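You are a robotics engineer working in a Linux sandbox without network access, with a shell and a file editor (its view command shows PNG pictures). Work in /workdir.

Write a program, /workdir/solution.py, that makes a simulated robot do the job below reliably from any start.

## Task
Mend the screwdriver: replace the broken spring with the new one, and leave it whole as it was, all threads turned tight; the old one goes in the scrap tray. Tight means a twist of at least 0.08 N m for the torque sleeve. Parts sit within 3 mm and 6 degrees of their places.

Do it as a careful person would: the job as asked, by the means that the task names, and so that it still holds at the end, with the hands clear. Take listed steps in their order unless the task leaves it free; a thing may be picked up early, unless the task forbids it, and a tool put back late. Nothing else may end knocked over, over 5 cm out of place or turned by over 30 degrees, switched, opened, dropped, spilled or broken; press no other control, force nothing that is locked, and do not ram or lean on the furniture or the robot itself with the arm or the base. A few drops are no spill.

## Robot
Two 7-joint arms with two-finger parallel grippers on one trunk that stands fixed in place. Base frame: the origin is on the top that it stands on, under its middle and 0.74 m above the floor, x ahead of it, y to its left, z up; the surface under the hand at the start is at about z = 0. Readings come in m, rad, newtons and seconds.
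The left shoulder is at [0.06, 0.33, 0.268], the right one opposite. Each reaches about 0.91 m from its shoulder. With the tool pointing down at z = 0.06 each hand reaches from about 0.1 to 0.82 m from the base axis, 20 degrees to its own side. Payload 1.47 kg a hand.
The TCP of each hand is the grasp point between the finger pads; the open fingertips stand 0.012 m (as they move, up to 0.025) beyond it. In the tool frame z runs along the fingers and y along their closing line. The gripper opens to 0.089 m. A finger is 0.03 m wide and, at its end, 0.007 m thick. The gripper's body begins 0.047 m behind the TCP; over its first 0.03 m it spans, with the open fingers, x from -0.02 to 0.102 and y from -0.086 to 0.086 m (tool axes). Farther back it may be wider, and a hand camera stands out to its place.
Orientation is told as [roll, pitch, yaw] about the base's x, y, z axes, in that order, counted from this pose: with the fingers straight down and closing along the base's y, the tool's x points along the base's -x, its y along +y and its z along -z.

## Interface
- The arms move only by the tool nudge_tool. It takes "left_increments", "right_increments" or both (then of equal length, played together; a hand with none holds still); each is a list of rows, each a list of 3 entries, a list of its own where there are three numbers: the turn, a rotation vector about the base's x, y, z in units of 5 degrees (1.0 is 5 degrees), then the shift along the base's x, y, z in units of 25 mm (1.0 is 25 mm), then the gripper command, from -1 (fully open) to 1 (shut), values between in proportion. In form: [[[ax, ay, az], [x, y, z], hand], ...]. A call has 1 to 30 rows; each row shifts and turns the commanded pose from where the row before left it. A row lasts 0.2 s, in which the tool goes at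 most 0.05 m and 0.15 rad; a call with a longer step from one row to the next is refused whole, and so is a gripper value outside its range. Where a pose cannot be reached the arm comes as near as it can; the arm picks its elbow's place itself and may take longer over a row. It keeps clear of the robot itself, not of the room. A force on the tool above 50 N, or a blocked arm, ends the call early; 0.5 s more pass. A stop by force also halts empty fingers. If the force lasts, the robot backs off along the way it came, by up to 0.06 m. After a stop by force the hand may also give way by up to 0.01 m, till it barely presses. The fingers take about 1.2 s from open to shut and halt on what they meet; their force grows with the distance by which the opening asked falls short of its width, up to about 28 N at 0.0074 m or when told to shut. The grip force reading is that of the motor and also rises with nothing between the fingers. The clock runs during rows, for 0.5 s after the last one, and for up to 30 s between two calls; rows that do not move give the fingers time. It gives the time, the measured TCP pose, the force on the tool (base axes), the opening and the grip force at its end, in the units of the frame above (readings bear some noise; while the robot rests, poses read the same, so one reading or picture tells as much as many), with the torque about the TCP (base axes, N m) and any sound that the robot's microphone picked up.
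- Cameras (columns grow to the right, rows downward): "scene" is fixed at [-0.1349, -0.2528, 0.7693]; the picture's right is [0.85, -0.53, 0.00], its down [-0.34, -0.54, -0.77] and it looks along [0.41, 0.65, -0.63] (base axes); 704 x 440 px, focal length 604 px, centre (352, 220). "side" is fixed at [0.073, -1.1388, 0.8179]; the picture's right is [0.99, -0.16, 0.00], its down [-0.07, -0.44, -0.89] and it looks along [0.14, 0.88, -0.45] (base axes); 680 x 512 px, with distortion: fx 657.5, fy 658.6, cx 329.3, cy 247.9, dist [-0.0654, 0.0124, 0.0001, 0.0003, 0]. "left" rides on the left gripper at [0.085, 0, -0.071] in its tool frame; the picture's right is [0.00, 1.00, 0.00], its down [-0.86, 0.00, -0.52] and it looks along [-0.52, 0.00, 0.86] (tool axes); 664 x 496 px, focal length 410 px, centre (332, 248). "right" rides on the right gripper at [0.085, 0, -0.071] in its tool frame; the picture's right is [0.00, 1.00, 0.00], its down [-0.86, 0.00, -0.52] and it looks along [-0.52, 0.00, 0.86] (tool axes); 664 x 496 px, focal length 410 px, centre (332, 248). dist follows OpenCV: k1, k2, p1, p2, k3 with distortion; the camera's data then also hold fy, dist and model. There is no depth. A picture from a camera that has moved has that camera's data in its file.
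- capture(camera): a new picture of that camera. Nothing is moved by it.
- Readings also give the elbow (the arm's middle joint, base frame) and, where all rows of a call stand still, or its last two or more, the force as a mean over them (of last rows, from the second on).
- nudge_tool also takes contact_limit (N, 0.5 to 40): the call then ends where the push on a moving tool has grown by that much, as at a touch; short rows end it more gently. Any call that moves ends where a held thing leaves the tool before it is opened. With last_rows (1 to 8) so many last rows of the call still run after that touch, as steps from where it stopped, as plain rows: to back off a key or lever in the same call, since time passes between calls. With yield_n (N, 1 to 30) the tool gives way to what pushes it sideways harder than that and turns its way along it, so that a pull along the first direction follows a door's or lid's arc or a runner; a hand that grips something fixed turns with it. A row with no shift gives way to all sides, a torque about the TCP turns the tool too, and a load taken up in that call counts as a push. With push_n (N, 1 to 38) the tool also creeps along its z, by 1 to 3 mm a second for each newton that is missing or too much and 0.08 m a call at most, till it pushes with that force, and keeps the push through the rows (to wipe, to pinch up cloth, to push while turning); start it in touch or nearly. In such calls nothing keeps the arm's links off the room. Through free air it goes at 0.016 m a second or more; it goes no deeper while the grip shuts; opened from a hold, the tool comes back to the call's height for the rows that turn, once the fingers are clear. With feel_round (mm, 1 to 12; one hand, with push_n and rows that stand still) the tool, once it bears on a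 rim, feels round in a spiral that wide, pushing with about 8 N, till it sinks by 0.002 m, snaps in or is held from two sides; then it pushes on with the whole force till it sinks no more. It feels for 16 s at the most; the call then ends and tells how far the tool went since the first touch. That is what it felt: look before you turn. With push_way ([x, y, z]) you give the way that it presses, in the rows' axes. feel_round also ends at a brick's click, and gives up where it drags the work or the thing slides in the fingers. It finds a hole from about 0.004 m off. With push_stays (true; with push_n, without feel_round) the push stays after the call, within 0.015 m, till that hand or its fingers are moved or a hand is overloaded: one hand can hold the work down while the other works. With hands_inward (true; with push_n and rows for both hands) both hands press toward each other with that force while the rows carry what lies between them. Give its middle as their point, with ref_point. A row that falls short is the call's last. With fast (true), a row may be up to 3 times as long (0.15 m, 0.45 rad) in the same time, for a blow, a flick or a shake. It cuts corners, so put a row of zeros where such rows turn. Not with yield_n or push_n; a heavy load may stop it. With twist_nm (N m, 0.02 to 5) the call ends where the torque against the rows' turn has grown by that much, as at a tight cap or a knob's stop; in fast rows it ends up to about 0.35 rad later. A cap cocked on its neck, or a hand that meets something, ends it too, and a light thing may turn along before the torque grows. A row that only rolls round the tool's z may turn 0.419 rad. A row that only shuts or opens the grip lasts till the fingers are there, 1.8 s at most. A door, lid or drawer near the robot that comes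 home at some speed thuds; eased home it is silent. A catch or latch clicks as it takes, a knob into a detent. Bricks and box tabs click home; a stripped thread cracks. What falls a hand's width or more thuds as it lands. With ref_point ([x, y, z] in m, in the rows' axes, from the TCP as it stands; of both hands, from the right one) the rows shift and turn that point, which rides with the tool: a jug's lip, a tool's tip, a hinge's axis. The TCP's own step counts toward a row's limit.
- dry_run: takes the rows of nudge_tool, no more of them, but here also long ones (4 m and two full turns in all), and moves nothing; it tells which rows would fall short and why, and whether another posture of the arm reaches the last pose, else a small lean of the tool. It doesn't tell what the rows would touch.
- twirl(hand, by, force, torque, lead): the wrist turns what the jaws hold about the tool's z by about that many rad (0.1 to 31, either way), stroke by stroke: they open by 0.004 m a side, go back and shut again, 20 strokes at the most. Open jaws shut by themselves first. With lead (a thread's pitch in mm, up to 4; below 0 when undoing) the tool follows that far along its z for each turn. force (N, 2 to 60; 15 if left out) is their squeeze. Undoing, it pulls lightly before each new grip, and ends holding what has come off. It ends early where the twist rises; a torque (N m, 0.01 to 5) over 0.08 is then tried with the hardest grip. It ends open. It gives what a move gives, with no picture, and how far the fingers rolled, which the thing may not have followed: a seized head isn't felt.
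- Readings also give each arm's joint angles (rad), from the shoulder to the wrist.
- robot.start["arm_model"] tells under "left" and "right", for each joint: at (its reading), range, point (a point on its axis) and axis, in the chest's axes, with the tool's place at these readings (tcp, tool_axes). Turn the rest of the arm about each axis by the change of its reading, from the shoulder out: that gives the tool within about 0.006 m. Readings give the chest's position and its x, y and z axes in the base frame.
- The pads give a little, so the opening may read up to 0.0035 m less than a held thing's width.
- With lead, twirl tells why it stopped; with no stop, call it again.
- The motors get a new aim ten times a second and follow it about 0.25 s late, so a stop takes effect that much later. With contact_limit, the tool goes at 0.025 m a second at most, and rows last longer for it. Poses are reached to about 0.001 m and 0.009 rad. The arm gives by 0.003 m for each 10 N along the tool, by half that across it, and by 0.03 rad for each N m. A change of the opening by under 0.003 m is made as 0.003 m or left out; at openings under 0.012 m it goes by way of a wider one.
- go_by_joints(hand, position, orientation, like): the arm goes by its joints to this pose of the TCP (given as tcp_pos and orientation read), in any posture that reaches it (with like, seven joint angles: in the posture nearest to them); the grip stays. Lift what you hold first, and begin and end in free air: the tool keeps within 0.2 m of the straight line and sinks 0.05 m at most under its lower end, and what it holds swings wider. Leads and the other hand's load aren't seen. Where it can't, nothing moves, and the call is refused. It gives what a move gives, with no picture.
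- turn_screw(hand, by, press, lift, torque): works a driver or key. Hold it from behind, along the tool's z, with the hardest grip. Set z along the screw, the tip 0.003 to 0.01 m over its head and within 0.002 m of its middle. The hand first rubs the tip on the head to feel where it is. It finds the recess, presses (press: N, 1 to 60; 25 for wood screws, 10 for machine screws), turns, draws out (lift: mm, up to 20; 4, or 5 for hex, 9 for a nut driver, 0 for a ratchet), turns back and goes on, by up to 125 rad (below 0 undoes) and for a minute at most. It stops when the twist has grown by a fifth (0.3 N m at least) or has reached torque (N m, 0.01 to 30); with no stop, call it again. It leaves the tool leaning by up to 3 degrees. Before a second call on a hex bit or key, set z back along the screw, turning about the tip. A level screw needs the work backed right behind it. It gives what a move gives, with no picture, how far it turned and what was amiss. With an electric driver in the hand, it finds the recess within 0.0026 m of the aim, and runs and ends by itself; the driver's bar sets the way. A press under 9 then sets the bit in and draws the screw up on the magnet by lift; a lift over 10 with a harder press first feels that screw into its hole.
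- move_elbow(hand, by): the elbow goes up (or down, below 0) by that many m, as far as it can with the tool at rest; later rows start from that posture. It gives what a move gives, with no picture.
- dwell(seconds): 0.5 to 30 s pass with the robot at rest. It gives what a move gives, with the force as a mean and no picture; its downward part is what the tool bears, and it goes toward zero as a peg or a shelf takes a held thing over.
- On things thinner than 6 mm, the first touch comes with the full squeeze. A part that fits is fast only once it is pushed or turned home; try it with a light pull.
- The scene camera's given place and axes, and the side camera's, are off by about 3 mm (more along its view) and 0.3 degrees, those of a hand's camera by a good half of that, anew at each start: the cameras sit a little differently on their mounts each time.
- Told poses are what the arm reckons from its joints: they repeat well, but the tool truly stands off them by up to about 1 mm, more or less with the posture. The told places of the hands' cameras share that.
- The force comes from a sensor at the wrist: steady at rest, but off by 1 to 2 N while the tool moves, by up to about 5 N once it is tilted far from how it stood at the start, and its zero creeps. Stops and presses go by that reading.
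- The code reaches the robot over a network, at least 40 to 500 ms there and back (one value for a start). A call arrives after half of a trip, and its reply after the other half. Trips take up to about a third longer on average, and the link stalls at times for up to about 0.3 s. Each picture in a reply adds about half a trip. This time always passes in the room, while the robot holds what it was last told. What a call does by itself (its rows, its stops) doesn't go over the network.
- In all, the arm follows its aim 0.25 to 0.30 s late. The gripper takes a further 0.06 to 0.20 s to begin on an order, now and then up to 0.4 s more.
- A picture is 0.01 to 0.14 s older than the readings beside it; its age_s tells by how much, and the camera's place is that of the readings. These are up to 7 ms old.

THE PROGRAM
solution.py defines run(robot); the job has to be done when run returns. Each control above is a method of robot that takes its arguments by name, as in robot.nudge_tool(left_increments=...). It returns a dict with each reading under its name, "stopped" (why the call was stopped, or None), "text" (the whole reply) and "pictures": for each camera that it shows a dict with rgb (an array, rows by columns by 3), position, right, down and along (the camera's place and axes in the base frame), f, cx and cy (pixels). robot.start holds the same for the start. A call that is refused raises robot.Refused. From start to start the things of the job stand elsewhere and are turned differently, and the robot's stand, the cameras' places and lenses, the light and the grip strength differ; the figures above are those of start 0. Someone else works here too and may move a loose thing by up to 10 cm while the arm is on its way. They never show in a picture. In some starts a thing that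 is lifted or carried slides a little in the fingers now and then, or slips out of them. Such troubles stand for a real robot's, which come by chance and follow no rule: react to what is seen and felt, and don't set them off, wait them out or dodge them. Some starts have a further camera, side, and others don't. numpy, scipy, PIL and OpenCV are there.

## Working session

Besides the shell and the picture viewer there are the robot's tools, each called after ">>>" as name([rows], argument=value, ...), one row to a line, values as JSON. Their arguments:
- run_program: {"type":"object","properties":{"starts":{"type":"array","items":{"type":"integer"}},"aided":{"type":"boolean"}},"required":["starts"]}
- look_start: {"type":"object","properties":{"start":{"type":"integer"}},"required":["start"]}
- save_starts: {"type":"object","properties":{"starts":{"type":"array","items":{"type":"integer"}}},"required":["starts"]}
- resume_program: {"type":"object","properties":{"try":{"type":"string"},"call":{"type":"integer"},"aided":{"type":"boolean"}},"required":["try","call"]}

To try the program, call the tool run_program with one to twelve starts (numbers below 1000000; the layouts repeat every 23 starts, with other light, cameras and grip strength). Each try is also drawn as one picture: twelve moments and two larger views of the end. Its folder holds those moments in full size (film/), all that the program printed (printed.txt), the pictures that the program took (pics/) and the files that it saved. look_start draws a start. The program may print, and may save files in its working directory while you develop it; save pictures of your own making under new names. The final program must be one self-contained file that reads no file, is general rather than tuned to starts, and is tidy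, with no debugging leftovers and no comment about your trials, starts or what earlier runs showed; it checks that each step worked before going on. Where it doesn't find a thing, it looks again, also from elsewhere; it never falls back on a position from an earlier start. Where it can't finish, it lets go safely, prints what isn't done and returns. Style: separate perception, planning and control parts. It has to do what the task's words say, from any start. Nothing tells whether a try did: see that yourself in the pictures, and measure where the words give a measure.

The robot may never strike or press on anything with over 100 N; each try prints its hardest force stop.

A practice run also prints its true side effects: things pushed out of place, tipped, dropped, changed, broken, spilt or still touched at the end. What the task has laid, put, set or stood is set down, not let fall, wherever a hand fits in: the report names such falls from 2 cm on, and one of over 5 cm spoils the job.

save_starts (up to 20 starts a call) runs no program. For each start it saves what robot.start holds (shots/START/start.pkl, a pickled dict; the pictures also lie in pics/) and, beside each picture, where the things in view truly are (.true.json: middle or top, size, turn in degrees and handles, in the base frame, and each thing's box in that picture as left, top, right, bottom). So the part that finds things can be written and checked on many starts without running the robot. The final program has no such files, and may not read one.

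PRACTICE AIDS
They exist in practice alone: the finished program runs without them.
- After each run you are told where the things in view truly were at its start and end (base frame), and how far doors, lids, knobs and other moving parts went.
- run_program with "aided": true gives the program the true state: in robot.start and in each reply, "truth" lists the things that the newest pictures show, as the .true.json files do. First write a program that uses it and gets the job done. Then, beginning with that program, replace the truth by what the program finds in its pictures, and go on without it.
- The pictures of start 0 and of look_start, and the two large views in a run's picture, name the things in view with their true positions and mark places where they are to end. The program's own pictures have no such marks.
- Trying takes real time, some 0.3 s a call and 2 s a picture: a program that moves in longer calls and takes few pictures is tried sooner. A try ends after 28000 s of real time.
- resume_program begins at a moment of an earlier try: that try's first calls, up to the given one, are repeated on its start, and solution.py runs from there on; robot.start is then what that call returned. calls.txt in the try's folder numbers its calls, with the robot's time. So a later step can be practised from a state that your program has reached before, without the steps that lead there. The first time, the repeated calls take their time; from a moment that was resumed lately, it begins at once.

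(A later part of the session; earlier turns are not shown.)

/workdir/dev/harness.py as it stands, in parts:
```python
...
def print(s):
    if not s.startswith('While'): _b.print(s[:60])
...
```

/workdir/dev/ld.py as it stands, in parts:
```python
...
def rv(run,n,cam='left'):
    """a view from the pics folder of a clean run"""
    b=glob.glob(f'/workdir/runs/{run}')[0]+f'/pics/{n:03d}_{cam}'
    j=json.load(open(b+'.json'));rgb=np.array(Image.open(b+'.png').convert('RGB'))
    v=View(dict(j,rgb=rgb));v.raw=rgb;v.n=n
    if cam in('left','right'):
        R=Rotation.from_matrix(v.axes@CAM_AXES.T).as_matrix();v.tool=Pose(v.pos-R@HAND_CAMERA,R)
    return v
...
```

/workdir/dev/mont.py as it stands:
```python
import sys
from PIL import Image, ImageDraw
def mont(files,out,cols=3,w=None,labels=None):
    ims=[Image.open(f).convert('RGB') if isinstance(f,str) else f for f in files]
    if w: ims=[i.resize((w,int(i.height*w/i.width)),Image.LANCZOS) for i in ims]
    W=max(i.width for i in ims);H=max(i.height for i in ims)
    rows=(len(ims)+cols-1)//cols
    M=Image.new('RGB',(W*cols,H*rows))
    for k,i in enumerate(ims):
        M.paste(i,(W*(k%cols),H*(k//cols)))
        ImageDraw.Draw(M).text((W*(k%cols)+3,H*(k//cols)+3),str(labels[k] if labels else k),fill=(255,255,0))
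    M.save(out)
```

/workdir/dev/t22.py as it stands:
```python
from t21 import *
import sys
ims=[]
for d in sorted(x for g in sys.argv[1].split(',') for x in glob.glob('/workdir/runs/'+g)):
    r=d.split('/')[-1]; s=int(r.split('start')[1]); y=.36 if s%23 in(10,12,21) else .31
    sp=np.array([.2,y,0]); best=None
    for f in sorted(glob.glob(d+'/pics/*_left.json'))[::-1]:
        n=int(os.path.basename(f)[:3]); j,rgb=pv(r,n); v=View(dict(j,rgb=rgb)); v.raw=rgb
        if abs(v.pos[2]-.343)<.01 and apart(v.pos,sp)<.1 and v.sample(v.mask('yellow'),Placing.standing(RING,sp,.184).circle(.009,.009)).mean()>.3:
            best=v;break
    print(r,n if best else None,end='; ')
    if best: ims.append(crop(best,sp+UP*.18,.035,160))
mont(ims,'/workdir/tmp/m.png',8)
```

View /workdir/tmp/m.png

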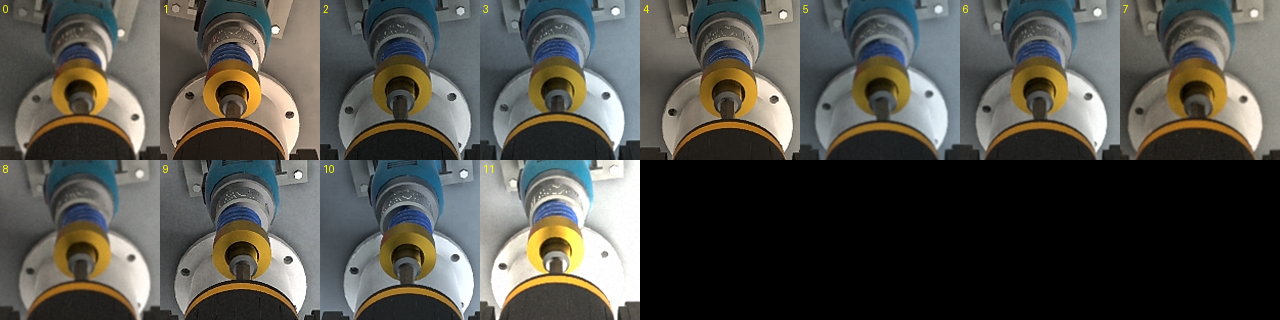

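>>> run_program(starts=[882168,489240,814651,990181,262150,55372,945662,165470,119705,390853,492854,400253])

```text
start 882168: the program ran to its end; ended at 544 s after 253 calls; force stops 0; side effects: none; picture: runs/034_start882168/film.png
truly, at the start (base frame, m): new spring middle [0.291, 0.384, 0.01], turned -106.0 degrees; torque sleeve middle [0.2, 0.31, 0.174], turned -90.0 degrees; scrap tray top [0.18, 0.47, 0.004], turned -90.0 degrees; clutch leaflet middle [0.456, 0.215, 0.133], turned -79.0 degrees; purple and green fan jig middle [0.349, -0.113, 0.031], turned -90.0 degrees
truly, at the end (base frame, m): new spring middle [0.202, 0.311, 0.174], turned 62.0 degrees; torque sleeve middle [0.2, 0.31, 0.174], turned -103.0 degrees; broken spring middle [0.18, 0.469, 0.014], turned -47.0 degrees; scrap tray top [0.18, 0.47, 0.004], turned -90.0 degrees; purple and green fan jig middle [0.349, -0.113, 0.031], turned -90.0 degrees; ageing supply middle [0.33, -0.335, 0.038], turned -90.0 degrees; channel chart middle [0.541, -0.335, 0.133], turned -90.0 degrees; narrow white plug middle [0.201, -0.157, 0.005], turned -90.0 degrees; wide red plug middle [0.202, -0.244, 0.005], turned -90.0 degrees; wide white plug middle [0.202, -0.109, 0.005], turned -90.0 degrees
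The screwdriver is mended.

start 489240: the program ran to its end; ended at 537 s after 265 calls; force stops 0; side effects: none; picture: runs/034_start489240/film.png
truly, at the start (base frame, m): new spring middle [0.195, 0.153, 0.01], turned 42.0 degrees; torque sleeve middle [0.2, 0.31, 0.174], turned -90.0 degrees; scrap tray top [0.18, 0.47, 0.004], turned -90.0 degrees; clutch leaflet middle [0.459, 0.207, 0.133], turned -84.0 degrees; purple and green fan jig middle [0.349, -0.113, 0.031], turned -90.0 degrees; cordless screwdriver middle [0.2, 0.31, 0.114], turned -90.0 degrees; wide white plug middle [0.202, -0.109, 0.005], turned -90.0 degrees; narrow white plug middle [0.201, -0.157, 0.005], turned -90.0 degrees
truly, at the end (base frame, m): new spring middle [0.2, 0.309, 0.174], turned 86.0 degrees; torque sleeve middle [0.2, 0.31, 0.174], turned -56.0 degrees; broken spring middle [0.18, 0.468, 0.014], turned -45.0 degrees; scrap tray top [0.18, 0.47, 0.004], turned -90.0 degrees; purple and green fan jig middle [0.349, -0.113, 0.031], turned -90.0 degrees; ageing supply middle [0.33, -0.335, 0.038], turned -90.0 degrees; channel chart middle [0.541, -0.335, 0.133], turned -90.0 degrees; narrow white plug middle [0.201, -0.157, 0.005], turned -90.0 degrees; wide red plug middle [0.202, -0.244, 0.005], turned -90.0 degrees; wide white plug middle [0.202, -0.109, 0.005], turned -90.0 degrees
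The screwdriver is mended.

start 814651: the program ran to its end; ended at 510 s after 261 calls; force stops 0; side effects: none; picture: runs/034_start814651/film.png
truly, at the start (base frame, m): new spring middle [0.318, 0.379, 0.01], turned -7.0 degrees; torque sleeve middle [0.2, 0.31, 0.174], turned -90.0 degrees; scrap tray top [0.18, 0.47, 0.004], turned -90.0 degrees; purple and green fan jig middle [0.349, -0.113, 0.031], turned -90.0 degrees; wide white plug middle [0.202, -0.109, 0.005], turned -90.0 degrees; narrow white plug middle [0.201, -0.157, 0.005], turned -90.0 degrees; clutch leaflet middle [0.489, 0.293, 0.133], turned -90.0 degrees; cordless screwdriver middle [0.2, 0.31, 0.114], turned -90.0 degrees
truly, at the end (base frame, m): new spring middle [0.2, 0.308, 0.174], turned -10.0 degrees; thrust ring middle [0.2, 0.31, 0.189], turned -80.0 degrees; torque sleeve middle [0.2, 0.31, 0.174], turned -11.0 degrees; broken spring middle [0.179, 0.467, 0.014], turned -44.0 degrees; scrap tray top [0.18, 0.47, 0.004], turned -90.0 degrees; purple and green fan jig middle [0.349, -0.113, 0.031], turned -90.0 degrees; ageing supply middle [0.33, -0.335, 0.038], turned -90.0 degrees; channel chart middle [0.541, -0.335, 0.133], turned -90.0 degrees; narrow white plug middle [0.201, -0.157, 0.005], turned -90.0 degrees; wide red plug middle [0.202, -0.244, 0.005], turned -90.0 degrees; wide white plug middle [0.202, -0.109, 0.005], turned -90.0 degrees
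While trying to take off the thrust ring: the thrust ring slipped out of the fingers.
The screwdriver is mended.

start 990181: the program ran to its end; ended at 568 s after 272 calls; force stops 0; side effects: none; picture: runs/034_start990181/film.png
truly, at the start (base frame, m): new spring middle [0.054, 0.215, 0.01], turned -34.0 degrees; torque sleeve middle [0.2, 0.31, 0.174], turned -90.0 degrees; scrap tray top [0.18, 0.47, 0.004], turned -90.0 degrees; purple and green fan jig middle [0.349, -0.113, 0.031], turned -90.0 degrees; clutch leaflet middle [0.504, 0.349, 0.133], turned -94.0 degrees
truly, at the end (base frame, m): new spring middle [0.201, 0.309, 0.174], turned 123.0 degrees; torque sleeve middle [0.2, 0.31, 0.174], turned -25.0 degrees; broken spring middle [0.179, 0.471, 0.014], turned -38.0 degrees; scrap tray top [0.18, 0.47, 0.004], turned -90.0 degrees; purple and green fan jig middle [0.349, -0.113, 0.031], turned -90.0 degrees; ageing supply middle [0.33, -0.335, 0.038], turned -90.0 degrees; channel chart middle [0.541, -0.335, 0.133], turned -90.0 degrees; narrow white plug middle [0.201, -0.157, 0.005], turned -90.0 degrees; wide red plug middle [0.202, -0.244, 0.005], turned -90.0 degrees; wide white plug middle [0.202, -0.109, 0.005], turned -90.0 degrees
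The screwdriver is mended.

start 262150: the program ran to its end; ended at 511 s after 267 calls; force stops 0; side effects: none; picture: runs/034_start262150/film.png
truly, at the start (base frame, m): new spring middle [0.213, 0.205, 0.01], turned 132.0 degrees; torque sleeve middle [0.2, 0.31, 0.174], turned -90.0 degrees; scrap tray top [0.18, 0.47, 0.004], turned -90.0 degrees; clutch leaflet middle [0.421, 0.278, 0.133], turned -85.0 degrees; purple and green fan jig middle [0.349, -0.113, 0.031], turned -90.0 degrees; cordless screwdriver middle [0.2, 0.31, 0.114], turned -90.0 degrees; wide white plug middle [0.202, -0.109, 0.005], turned -90.0 degrees
truly, at the end (base frame, m): new spring middle [0.199, 0.31, 0.174], turned 175.0 degrees; torque sleeve middle [0.2, 0.31, 0.174], turned -108.0 degrees; broken spring middle [0.176, 0.467, 0.014], turned -43.0 degrees; scrap tray top [0.18, 0.47, 0.004], turned -90.0 degrees; purple and green fan jig middle [0.349, -0.113, 0.031], turned -90.0 degrees; ageing supply middle [0.33, -0.335, 0.038], turned -90.0 degrees; channel chart middle [0.541, -0.335, 0.133], turned -90.0 degrees; narrow white plug middle [0.201, -0.157, 0.005], turned -90.0 degrees; wide red plug middle [0.202, -0.244, 0.005], turned -90.0 degrees; wide white plug middle [0.202, -0.109, 0.005], turned -90.0 degrees
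The screwdriver is mended.

start 55372: the program ran to its end; ended at 548 s after 278 calls; force stops 0; side effects: none; picture: runs/034_start55372/film.png
truly, at the start (base frame, m): new spring middle [0.164, 0.23, 0.01], turned -17.0 degrees; torque sleeve middle [0.2, 0.31, 0.174], turned -90.0 degrees; scrap tray top [0.18, 0.47, 0.004], turned -90.0 degrees; clutch leaflet middle [0.397, 0.201, 0.133], turned -93.0 degrees; purple and green fan jig middle [0.349, -0.113, 0.031], turned -90.0 degrees; cordless screwdriver middle [0.2, 0.31, 0.114], turned -90.0 degrees; wide white plug middle [0.202, -0.109, 0.005], turned -90.0 degrees
truly, at the end (base frame, m): new spring middle [0.202, 0.309, 0.174], turned 77.0 degrees; torque sleeve middle [0.2, 0.31, 0.174], turned -92.0 degrees; broken spring middle [0.179, 0.471, 0.014], turned -47.0 degrees; scrap tray top [0.18, 0.47, 0.004], turned -90.0 degrees; purple and green fan jig middle [0.349, -0.113, 0.031], turned -90.0 degrees; ageing supply middle [0.33, -0.335, 0.038], turned -90.0 degrees; channel chart middle [0.541, -0.335, 0.133], turned -90.0 degrees; narrow white plug middle [0.201, -0.156, 0.005], turned -90.0 degrees; wide red plug middle [0.202, -0.243, 0.005], turned -90.0 degrees; wide white plug middle [0.202, -0.109, 0.005], turned -90.0 degrees
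The screwdriver is mended.

start 945662: the program ran to its end; ended at 603 s after 270 calls; force stops 0; side effects: none; picture: runs/034_start945662/film.png
truly, at the start (base frame, m): new spring middle [0.026, 0.22, 0.01], turned -173.0 degrees; torque sleeve middle [0.2, 0.31, 0.174], turned -90.0 degrees; scrap tray top [0.18, 0.47, 0.004], turned -90.0 degrees; clutch leaflet middle [0.422, 0.25, 0.133], turned -110.0 degrees; purple and green fan jig middle [0.349, -0.113, 0.031], turned -90.0 degrees; scrap tray middle [0.18, 0.47, 0.015], turned -90.0 degrees
truly, at the end (base frame, m): new spring middle [0.201, 0.31, 0.174], turned -13.0 degrees; torque sleeve middle [0.2, 0.31, 0.174], turned -111.0 degrees; broken spring middle [0.179, 0.469, 0.014], turned -46.0 degrees; scrap tray top [0.18, 0.47, 0.004], turned -90.0 degrees; purple and green fan jig middle [0.349, -0.113, 0.031], turned -90.0 degrees; ageing supply middle [0.33, -0.335, 0.038], turned -90.0 degrees; channel chart middle [0.541, -0.335, 0.133], turned -90.0 degrees; narrow white plug middle [0.201, -0.157, 0.005], turned -90.0 degrees; wide red plug middle [0.202, -0.244, 0.005], turned -90.0 degrees; wide white plug middle [0.202, -0.109, 0.005], turned -90.0 degrees; scrap tray middle [0.18, 0.47, 0.015], turned -90.0 degrees
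The screwdriver is mended.

start 165470: the program ran to its end; ended at 553 s after 266 calls; force stops 0; side effects: none; picture: runs/034_start165470/film.png
truly, at the start (base frame, m): new spring middle [0.054, 0.215, 0.01], turned -34.0 degrees; torque sleeve middle [0.2, 0.31, 0.174], turned -90.0 degrees; scrap tray top [0.18, 0.47, 0.004], turned -90.0 degrees; purple and green fan jig middle [0.349, -0.113, 0.031], turned -90.0 degrees
truly, at the end (base frame, m): new spring middle [0.201, 0.309, 0.174], turned 124.0 degrees; torque sleeve middle [0.2, 0.31, 0.174], turned -112.0 degrees; broken spring middle [0.179, 0.468, 0.014], turned -45.0 degrees; scrap tray top [0.18, 0.47, 0.004], turned -90.0 degrees; purple and green fan jig middle [0.349, -0.113, 0.031], turned -90.0 degrees; ageing supply middle [0.33, -0.335, 0.038], turned -90.0 degrees; channel chart middle [0.541, -0.335, 0.133], turned -90.0 degrees; narrow white plug middle [0.201, -0.156, 0.005], turned -90.0 degrees; wide red plug middle [0.202, -0.243, 0.005], turned -90.0 degrees; wide white plug middle [0.202, -0.109, 0.005], turned -90.0 degrees
The screwdriver is mended.

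start 119705: the program ran to its end; ended at 586 s after 308 calls; force stops 0; side effects: none; picture: runs/034_start119705/film.png
truly, at the start (base frame, m): new spring middle [0.201, 0.164, 0.01], turned 138.0 degrees; torque sleeve middle [0.2, 0.31, 0.174], turned -90.0 degrees; scrap tray top [0.18, 0.47, 0.004], turned -90.0 degrees; purple and green fan jig middle [0.349, -0.113, 0.031], turned -90.0 degrees; clutch leaflet middle [0.43, 0.282, 0.133], turned -106.0 degrees
truly, at the end (base frame, m): thrust ring middle [0.2, 0.31, 0.189], turned -52.0 degrees; torque sleeve middle [0.2, 0.31, 0.174], turned -70.0 degrees; broken spring middle [0.178, 0.468, 0.014], turned -45.0 degrees; scrap tray top [0.18, 0.47, 0.004], turned -90.0 degrees; purple and green fan jig middle [0.349, -0.113, 0.031], turned -90.0 degrees; ageing supply middle [0.33, -0.335, 0.038], turned -90.0 degrees; channel chart middle [0.541, -0.335, 0.133], turned -90.0 degrees; narrow white plug middle [0.201, -0.157, 0.005], turned -90.0 degrees; wide red plug middle [0.202, -0.244, 0.005], turned -90.0 degrees; wide white plug middle [0.202, -0.109, 0.005], turned -90.0 degrees
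While trying to take off the thrust ring: the thrust ring slipped out of the fingers.
The screwdriver is mended.

start 390853: the program ran to its end; ended at 486 s after 274 calls; force stops 0; side effects: none; picture: runs/034_start390853/film.png
truly, at the start (base frame, m): new spring middle [0.318, 0.379, 0.01], turned -7.0 degrees; torque sleeve middle [0.2, 0.31, 0.174], turned -90.0 degrees; scrap tray top [0.18, 0.47, 0.004], turned -90.0 degrees; purple and green fan jig middle [0.349, -0.113, 0.031], turned -90.0 degrees; clutch leaflet middle [0.489, 0.293, 0.133], turned -90.0 degrees
truly, at the end (base frame, m): new spring middle [0.2, 0.31, 0.174], turned -15.0 degrees; torque sleeve middle [0.2, 0.31, 0.174], turned -132.0 degrees; broken spring middle [0.178, 0.47, 0.014], turned -44.0 degrees; scrap tray top [0.18, 0.47, 0.004], turned -90.0 degrees; purple and green fan jig middle [0.349, -0.113, 0.031], turned -90.0 degrees; ageing supply middle [0.33, -0.335, 0.038], turned -90.0 degrees; channel chart middle [0.541, -0.335, 0.133], turned -90.0 degrees; narrow white plug middle [0.201, -0.156, 0.005], turned -90.0 degrees; wide red plug middle [0.202, -0.243, 0.005], turned -90.0 degrees; wide white plug middle [0.202, -0.109, 0.005], turned -90.0 degrees
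The screwdriver is mended.

start 492854: the program ran to its end; ended at 520 s after 291 calls; force stops 0; side effects: none; picture: runs/034_start492854/film.png
truly, at the start (base frame, m): new spring middle [0.239, 0.262, 0.01], turned 84.0 degrees; torque sleeve middle [0.2, 0.36, 0.174], turned -90.0 degrees; scrap tray top [0.18, 0.52, 0.004], turned -90.0 degrees; purple and green fan jig middle [0.349, -0.063, 0.031], turned -90.0 degrees
truly, at the end (base frame, m): torque sleeve middle [0.2, 0.36, 0.174], turned 6.0 degrees; broken spring middle [0.18, 0.522, 0.014], turned -65.0 degrees; scrap tray top [0.18, 0.52, 0.004], turned -90.0 degrees; ageing supply middle [0.33, -0.285, 0.038], turned -90.0 degrees; channel chart middle [0.541, -0.285, 0.133], turned -90.0 degrees; purple and green fan jig middle [0.349, -0.063, 0.031], turned -90.0 degrees; scrap tray middle [0.18, 0.52, 0.015], turned -90.0 degrees; wide red plug middle [0.202, -0.194, 0.005], turned -90.0 degrees; narrow white plug middle [0.201, -0.107, 0.005], turned -90.0 degrees
The screwdriver is mended.

start 400253: the program ran to its end; ended at 583 s after 313 calls; force stops 0; side effects: none; picture: runs/034_start400253/film.png
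truly, at the start (base frame, m): new spring middle [0.195, 0.153, 0.01], turned 42.0 degrees; torque sleeve middle [0.2, 0.31, 0.174], turned -90.0 degrees; scrap tray top [0.18, 0.47, 0.004], turned -90.0 degrees; clutch leaflet middle [0.459, 0.207, 0.133], turned -84.0 degrees; purple and green fan jig middle [0.349, -0.113, 0.031], turned -90.0 degrees; wide white plug middle [0.202, -0.109, 0.005], turned -90.0 degrees; narrow white plug middle [0.201, -0.156, 0.005], turned -90.0 degrees
truly, at the end (base frame, m): new spring middle [0.199, 0.309, 0.174], turned 87.0 degrees; torque sleeve middle [0.2, 0.31, 0.174], turned 5.0 degrees; broken spring middle [0.18, 0.467, 0.014], turned -43.0 degrees; scrap tray top [0.18, 0.47, 0.004], turned -90.0 degrees; purple and green fan jig middle [0.349, -0.113, 0.031], turned -90.0 degrees; ageing supply middle [0.33, -0.335, 0.038], turned -90.0 degrees; channel chart middle [0.541, -0.335, 0.133], turned -90.0 degrees; narrow white plug middle [0.201, -0.156, 0.005], turned -90.0 degrees; wide red plug middle [0.202, -0.243, 0.005], turned -90.0 degrees; wide white plug middle [0.202, -0.109, 0.005], turned -90.0 degrees
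While trying to fit the torque sleeve: the torque sleeve does not come to rest on its seat.
The screwdriver is mended.
```

```bash
cd /workdir && python3 dev/t22.py '034_*' ; echo; ls runs/034_start400253/pics | grep png | tr '\n' ' '; echo; sed -n '215,300p' runs/034_start400253/calls.txt | cut -c1-170; cat dev/t21.py; cat dev/ld.py
```

```text
034_start119705 270; 034_start165470 253; 034_start262150 259; 034_start390853 232; 034_start400253 296; 034_start489240 244; 034_start492854 260; 034_start55372 259; 034_start814651 247; 034_start882168 239; 034_start945662 256; 034_start990181 261; 
000_left.png 000_right.png 000_scene.png 000_side.png 010_left.png 013_left.png 017_left.png 021_left.png 025_left.png 027_left.png 029_left.png 033_scene.png 034_side.png 038_left.png 041_left.png 125_left.png 133_left.png 140_left.png 143_left.png 147_left.png 155_left.png 161_left.png 165_left.png 168_left.png 169_left.png 177_left.png 184_left.png 187_left.png 195_left.png 205_left.png 208_left.png 216_left.png 225_left.png 229_left.png 236_left.png 276_left.png 282_left.png 285_left.png 288_left.png 296_left.png 312_left.png 354_left.png 
215 398.8 s nudge_tool
216 400.3 s nudge_tool
217 401.2 s nudge_tool
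218 402.6 s nudge_tool
219 403.5 s nudge_tool
220 404.9 s nudge_tool
221 405.8 s nudge_tool
222 407.3 s nudge_tool
223 408.2 s nudge_tool
224 409.6 s nudge_tool
225 410.6 s nudge_tool
226 412.1 s nudge_tool
227 413.0 s nudge_tool
228 414.3 s nudge_tool
229 415.4 s nudge_tool
230 416.9 s nudge_tool
231 417.8 s nudge_tool
232 419.2 s nudge_tool
233 422.9 s nudge_tool
234 424.0 s dry_run
235 429.7 s nudge_tool
236 429.8 s capture
237 431.4 s nudge_tool
238 433.5 s nudge_tool
239 434.8 s nudge_tool
240 436.3 s nudge_tool
241 437.6 s nudge_tool
242 437.7 s capture
243 439.7 s dry_run
244 444.8 s nudge_tool
245 444.9 s capture
246 448.2 s dry_run
247 452.2 s nudge_tool
248 452.4 s capture
249 455.0 s nudge_tool
250 456.6 s nudge_tool
251 458.3 s nudge_tool
252 459.6 s nudge_tool
253 460.4 s dry_run
254 466.0 s nudge_tool
255 466.2 s capture
256 467.1 s nudge_tool
257 468.8 s nudge_tool
258 470.3 s nudge_tool
259 472.4 s nudge_tool
260 474.1 s nudge_tool
261 475.0 s nudge_tool
262 476.5 s nudge_tool
263 477.4 s nudge_tool
264 478.8 s nudge_tool
265 479.7 s nudge_tool
266 481.4 s nudge_tool
267 482.9 s nudge_tool
268 484.4 s nudge_tool
269 485.6 s nudge_tool
270 485.8 s capture
271 490.0 s nudge_tool
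272 491.9 s nudge_tool
273 492.8 s nudge_tool
274 495.3 s nudge_tool
275 497.6 s nudge_tool
276 499.8 s nudge_tool
277 501.9 s nudge_tool
278 504.4 s nudge_tool
279 506.9 s nudge_tool
280 509.9 s nudge_tool
281 512.3 s nudge_tool
282 514.8 s nudge_tool
283 517.1 s nudge_tool
284 518.8 s nudge_tool
285 521.3 s nudge_tool
286 523.3 s nudge_tool
287 524.2 s nudge_tool
288 526.7 s nudge_tool
289 529.1 s nudge_tool
290 532.2 s nudge_tool
291 535.1 s nudge_tool
292 537.6 s nudge_tool
293 539.7 s nudge_tool
294 542.2 s nudge_tool
295 544.9 s nudge_tool
296 545.8 s nudge_tool
297 550.0 s nudge_tool
298 552.3 s nudge_tool
299 556.6 s nudge_tool
300 559.2 s nudge_tool
from ld import *
def pv(run,n,cam='left'):
    b=f'/workdir/runs/{run}/pics/{n:03d}_{cam}'
    j=json.load(open(b+'.json'));rgb=np.array(Image.open(b+'.png').convert('RGB'))
    return j,rgb
if __name__=='__main__':
    ims=[]
    for r,ns in(('017_start119',(211,220,230)),('017_start123',(235,244,253)),('017_start125',(230,239,249))):
        for n in ns:
            j,rgb=pv(r,n)
            v=View(dict(j,rgb=rgb)); m=largest_region(v.mask('yellow')&(v.silhouette(np.array([[.05,-.05,0],[.35,-.05,0],[.35,.3,0],[.05,.3,0]]))))
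            print(r,n,v.on_plane(pixels_of(m).mean(0),.005) if m.any() else None)
            if n!=ns[1]: ims.append(Image.fromarray(rgb).resize((443,331)))
    mont(ims[::2]+ims[1::2],'/workdir/tmp/m.png',3)
import sys,pickle,json,time,glob,os
sys.path.insert(0,'/workdir/dev')
os.makedirs('/workdir/tmp',exist_ok=True)
open('/workdir/tmp/sol.py','w').write(''.join(open(f).read() for f in sorted(glob.glob('/workdir/src/*.py'))))
sys.path.insert(0,'/workdir/tmp')
from sol import *
import sol
from mont import mont,Image
np.set_printoptions(precision=3,suppress=True,linewidth=160)
def shot(s):
    st=pickle.load(open(f'/workdir/shots/{s}/start.pkl','rb'));T={}
    for f in glob.glob(f'/workdir/shots/{s}/pics/*.true.json'): T.update({t['name']:t for t in json.load(open(f))['things']})
    return st,T
def true_bench(s):
    st,T=shot(s);arms={n:Arm(st,n) for n in('left','right')}
    b=Bench([a.shoulder for a in arms.values()])
    b.holder=Pose(at_height(T['torque sleeve']['centre'],0),np.eye(3))
    b.tray=Pose(b.holder.pos+[-.02,.16,0],turn(UP*np.pi/2))
    L=T.get('clutch leaflet',{'centre':[.5,.38,0],'yaw':-95});R=turn(UP*np.radians(L['yaw']+90));b.leaflet=Pose(at_height(L['centre'],0)-R[:,0]*.0965,R)
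    cells=GRID.reshape(-1,3)
    bare=np.all([x.distance(cells+UP*.002)>.008 for x in b.furniture()],0).reshape(GRID.shape[:2])
    dy=b.holder.pos[1]-.31
    x,y=GRID[...,0],GRID[...,1]
    bare&=(x>-.05)&(y<.58+dy)&(y>-.2)&(x<.6)&~((x>.25)&(y<-.02+dy))&~((x<.22)&(y<-.08+dy))&(grid_distance(b.tray.pos)>.06)
    l=b.leaflet.to_local(GRID); bare&=~((l[...,0]>0)&(abs(l[...,1])<.22))
    b.bare=bare;b.parts[NEW_SPRING]=Placing(NEW_SPRING,np.array(T['new spring']['centre']))
    return st,arms,b
PARTS={p.name:p for p in(SLEEVE,RING,OLD_SPRING,NEW_SPRING)}
def lv(run,n):
    d=glob.glob(f'/workdir/runs/{run}')[0]
    p,tool,me,T=pickle.load(open(f'{d}/v/{n:03d}.pkl','rb'));p=dict(p,rgb=cv2.imdecode(p['rgb'],-1))
    v=View(p,tool and Pose(*tool),me);v.T=T;v.raw=p['rgb'];v.n=n;return v
def crop(v,c,half=.025,out=240,mask=None,placing=None):
    u=v.project(np.array(c,float));k=out/2/(half*v.scale(np.array(c,float)))
    M=np.array([[k,0,out/2-k*u[0]],[0,k,out/2-k*u[1]]]);im=cv2.warpAffine(v.raw,M,(out,out),flags=cv2.INTER_CUBIC)
    if mask is not None:
        m=cv2.warpAffine(mask.astype(np.uint8),M,(out,out),flags=cv2.INTER_NEAREST);cv2.drawContours(im,cv2.findContours(m,cv2.RETR_LIST,1)[0],-1,(255,255,255),1)
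    if placing is not None: cv2.polylines(im,[cv2.convexHull(np.rint((v.project(placing.rims())-u)*k+out/2).astype(np.int32))],True,(0,255,0),1)
    return Image.fromarray(im)
CAM_AXES=np.array([[0,1,0],[-.855,0,-.518],[-.518,0,.855]]).T
def rv(run,n,cam='left'):
    """a view from the pics folder of a clean run"""
    b=glob.glob(f'/workdir/runs/{run}')[0]+f'/pics/{n:03d}_{cam}'
    j=json.load(open(b+'.json'));rgb=np.array(Image.open(b+'.png').convert('RGB'))
    v=View(dict(j,rgb=rgb));v.raw=rgb;v.n=n
    if cam in('left','right'):
        R=Rotation.from_matrix(v.axes@CAM_AXES.T).as_matrix();v.tool=Pose(v.pos-R@HAND_CAMERA,R)
    return v
def picnums(run,cam='left'): return sorted(int(os.path.basename(f)[:3]) for f in glob.glob(f'/workdir/runs/{run}/pics/*_{cam}.png'))
```

View /workdir/tmp/m.png

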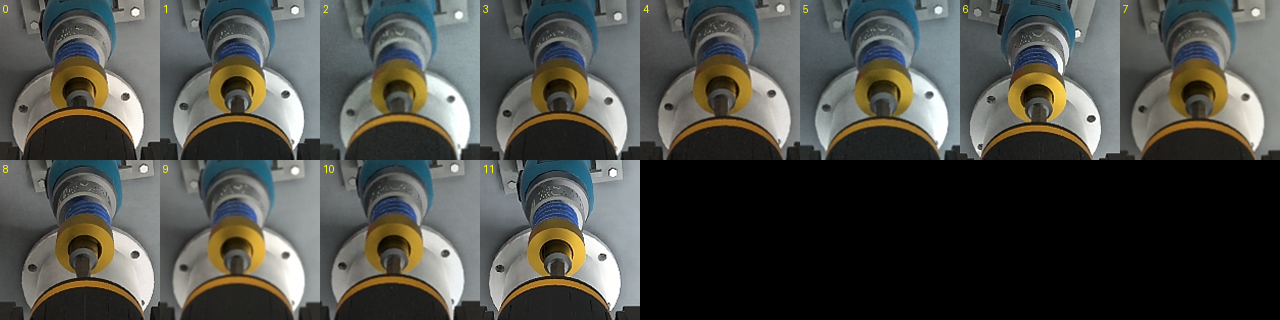

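```bash
cd /workdir/dev && md5sum ../solution.py ../tmp/v3.py && cat > t35.py <<'EOF'
from ld import *
r='034_start400253'
ims=[]
for n in (229,236,276,282,288,296):
    v=rv(r,n); print(n,v.tool.pos,round(v.tool.side,2))
    ims.append(Image.fromarray(v.raw).resize((498,372)))
mont(ims,'/workdir/tmp/m2.png',3)
EOF
python3 t35.py; cat ../runs/034_start400253/printed.txt
```

```text
0586a87eb5b8af21987145dcb67f1d8d  ../solution.py
0586a87eb5b8af21987145dcb67f1d8d  ../tmp/v3.py
229 [0.154 0.063 0.092] -1.76
236 [0.202 0.308 0.271] -0.15
276 [0.126 0.103 0.092] -1.55
282 [0.126 0.103 0.092] -1.56
288 [0.126 0.103 0.092] -1.56
296 [0.202 0.308 0.272] -0.15
While trying to fit the torque sleeve: the torque sleeve does not come to rest on its seat.
The screwdriver is mended.
```

View /workdir/tmp/m2.png

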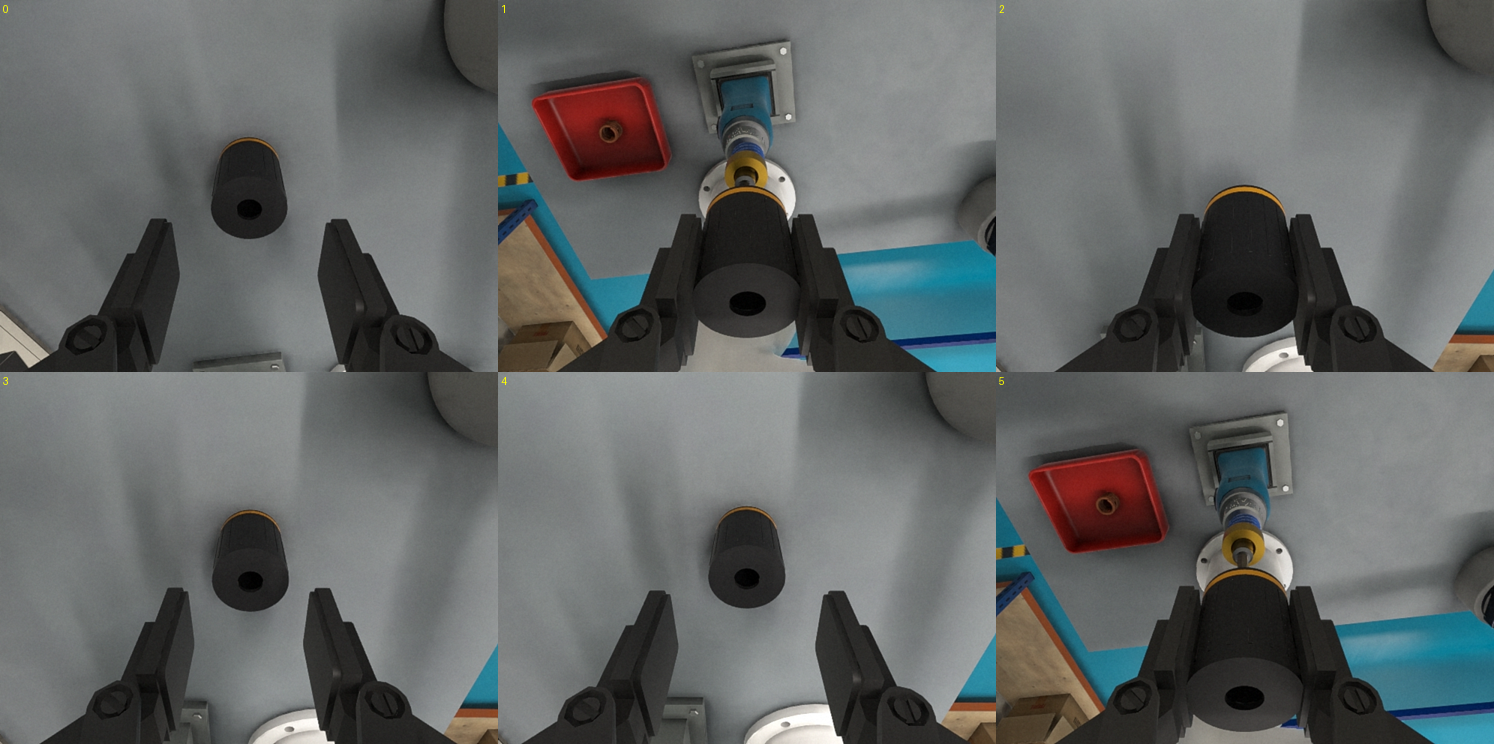

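View /workdir/runs/034_start400253/film.png

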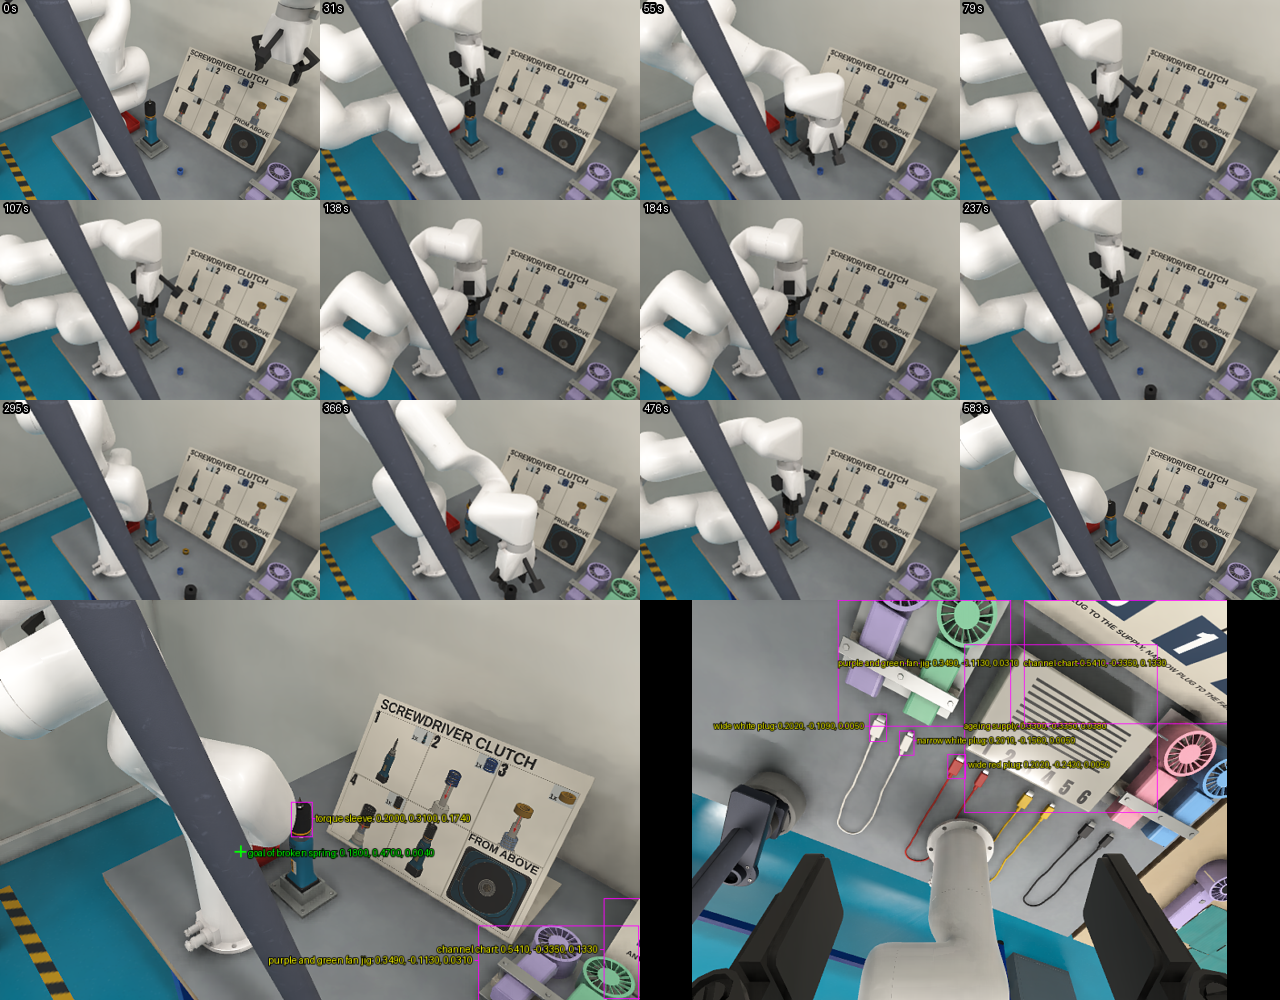

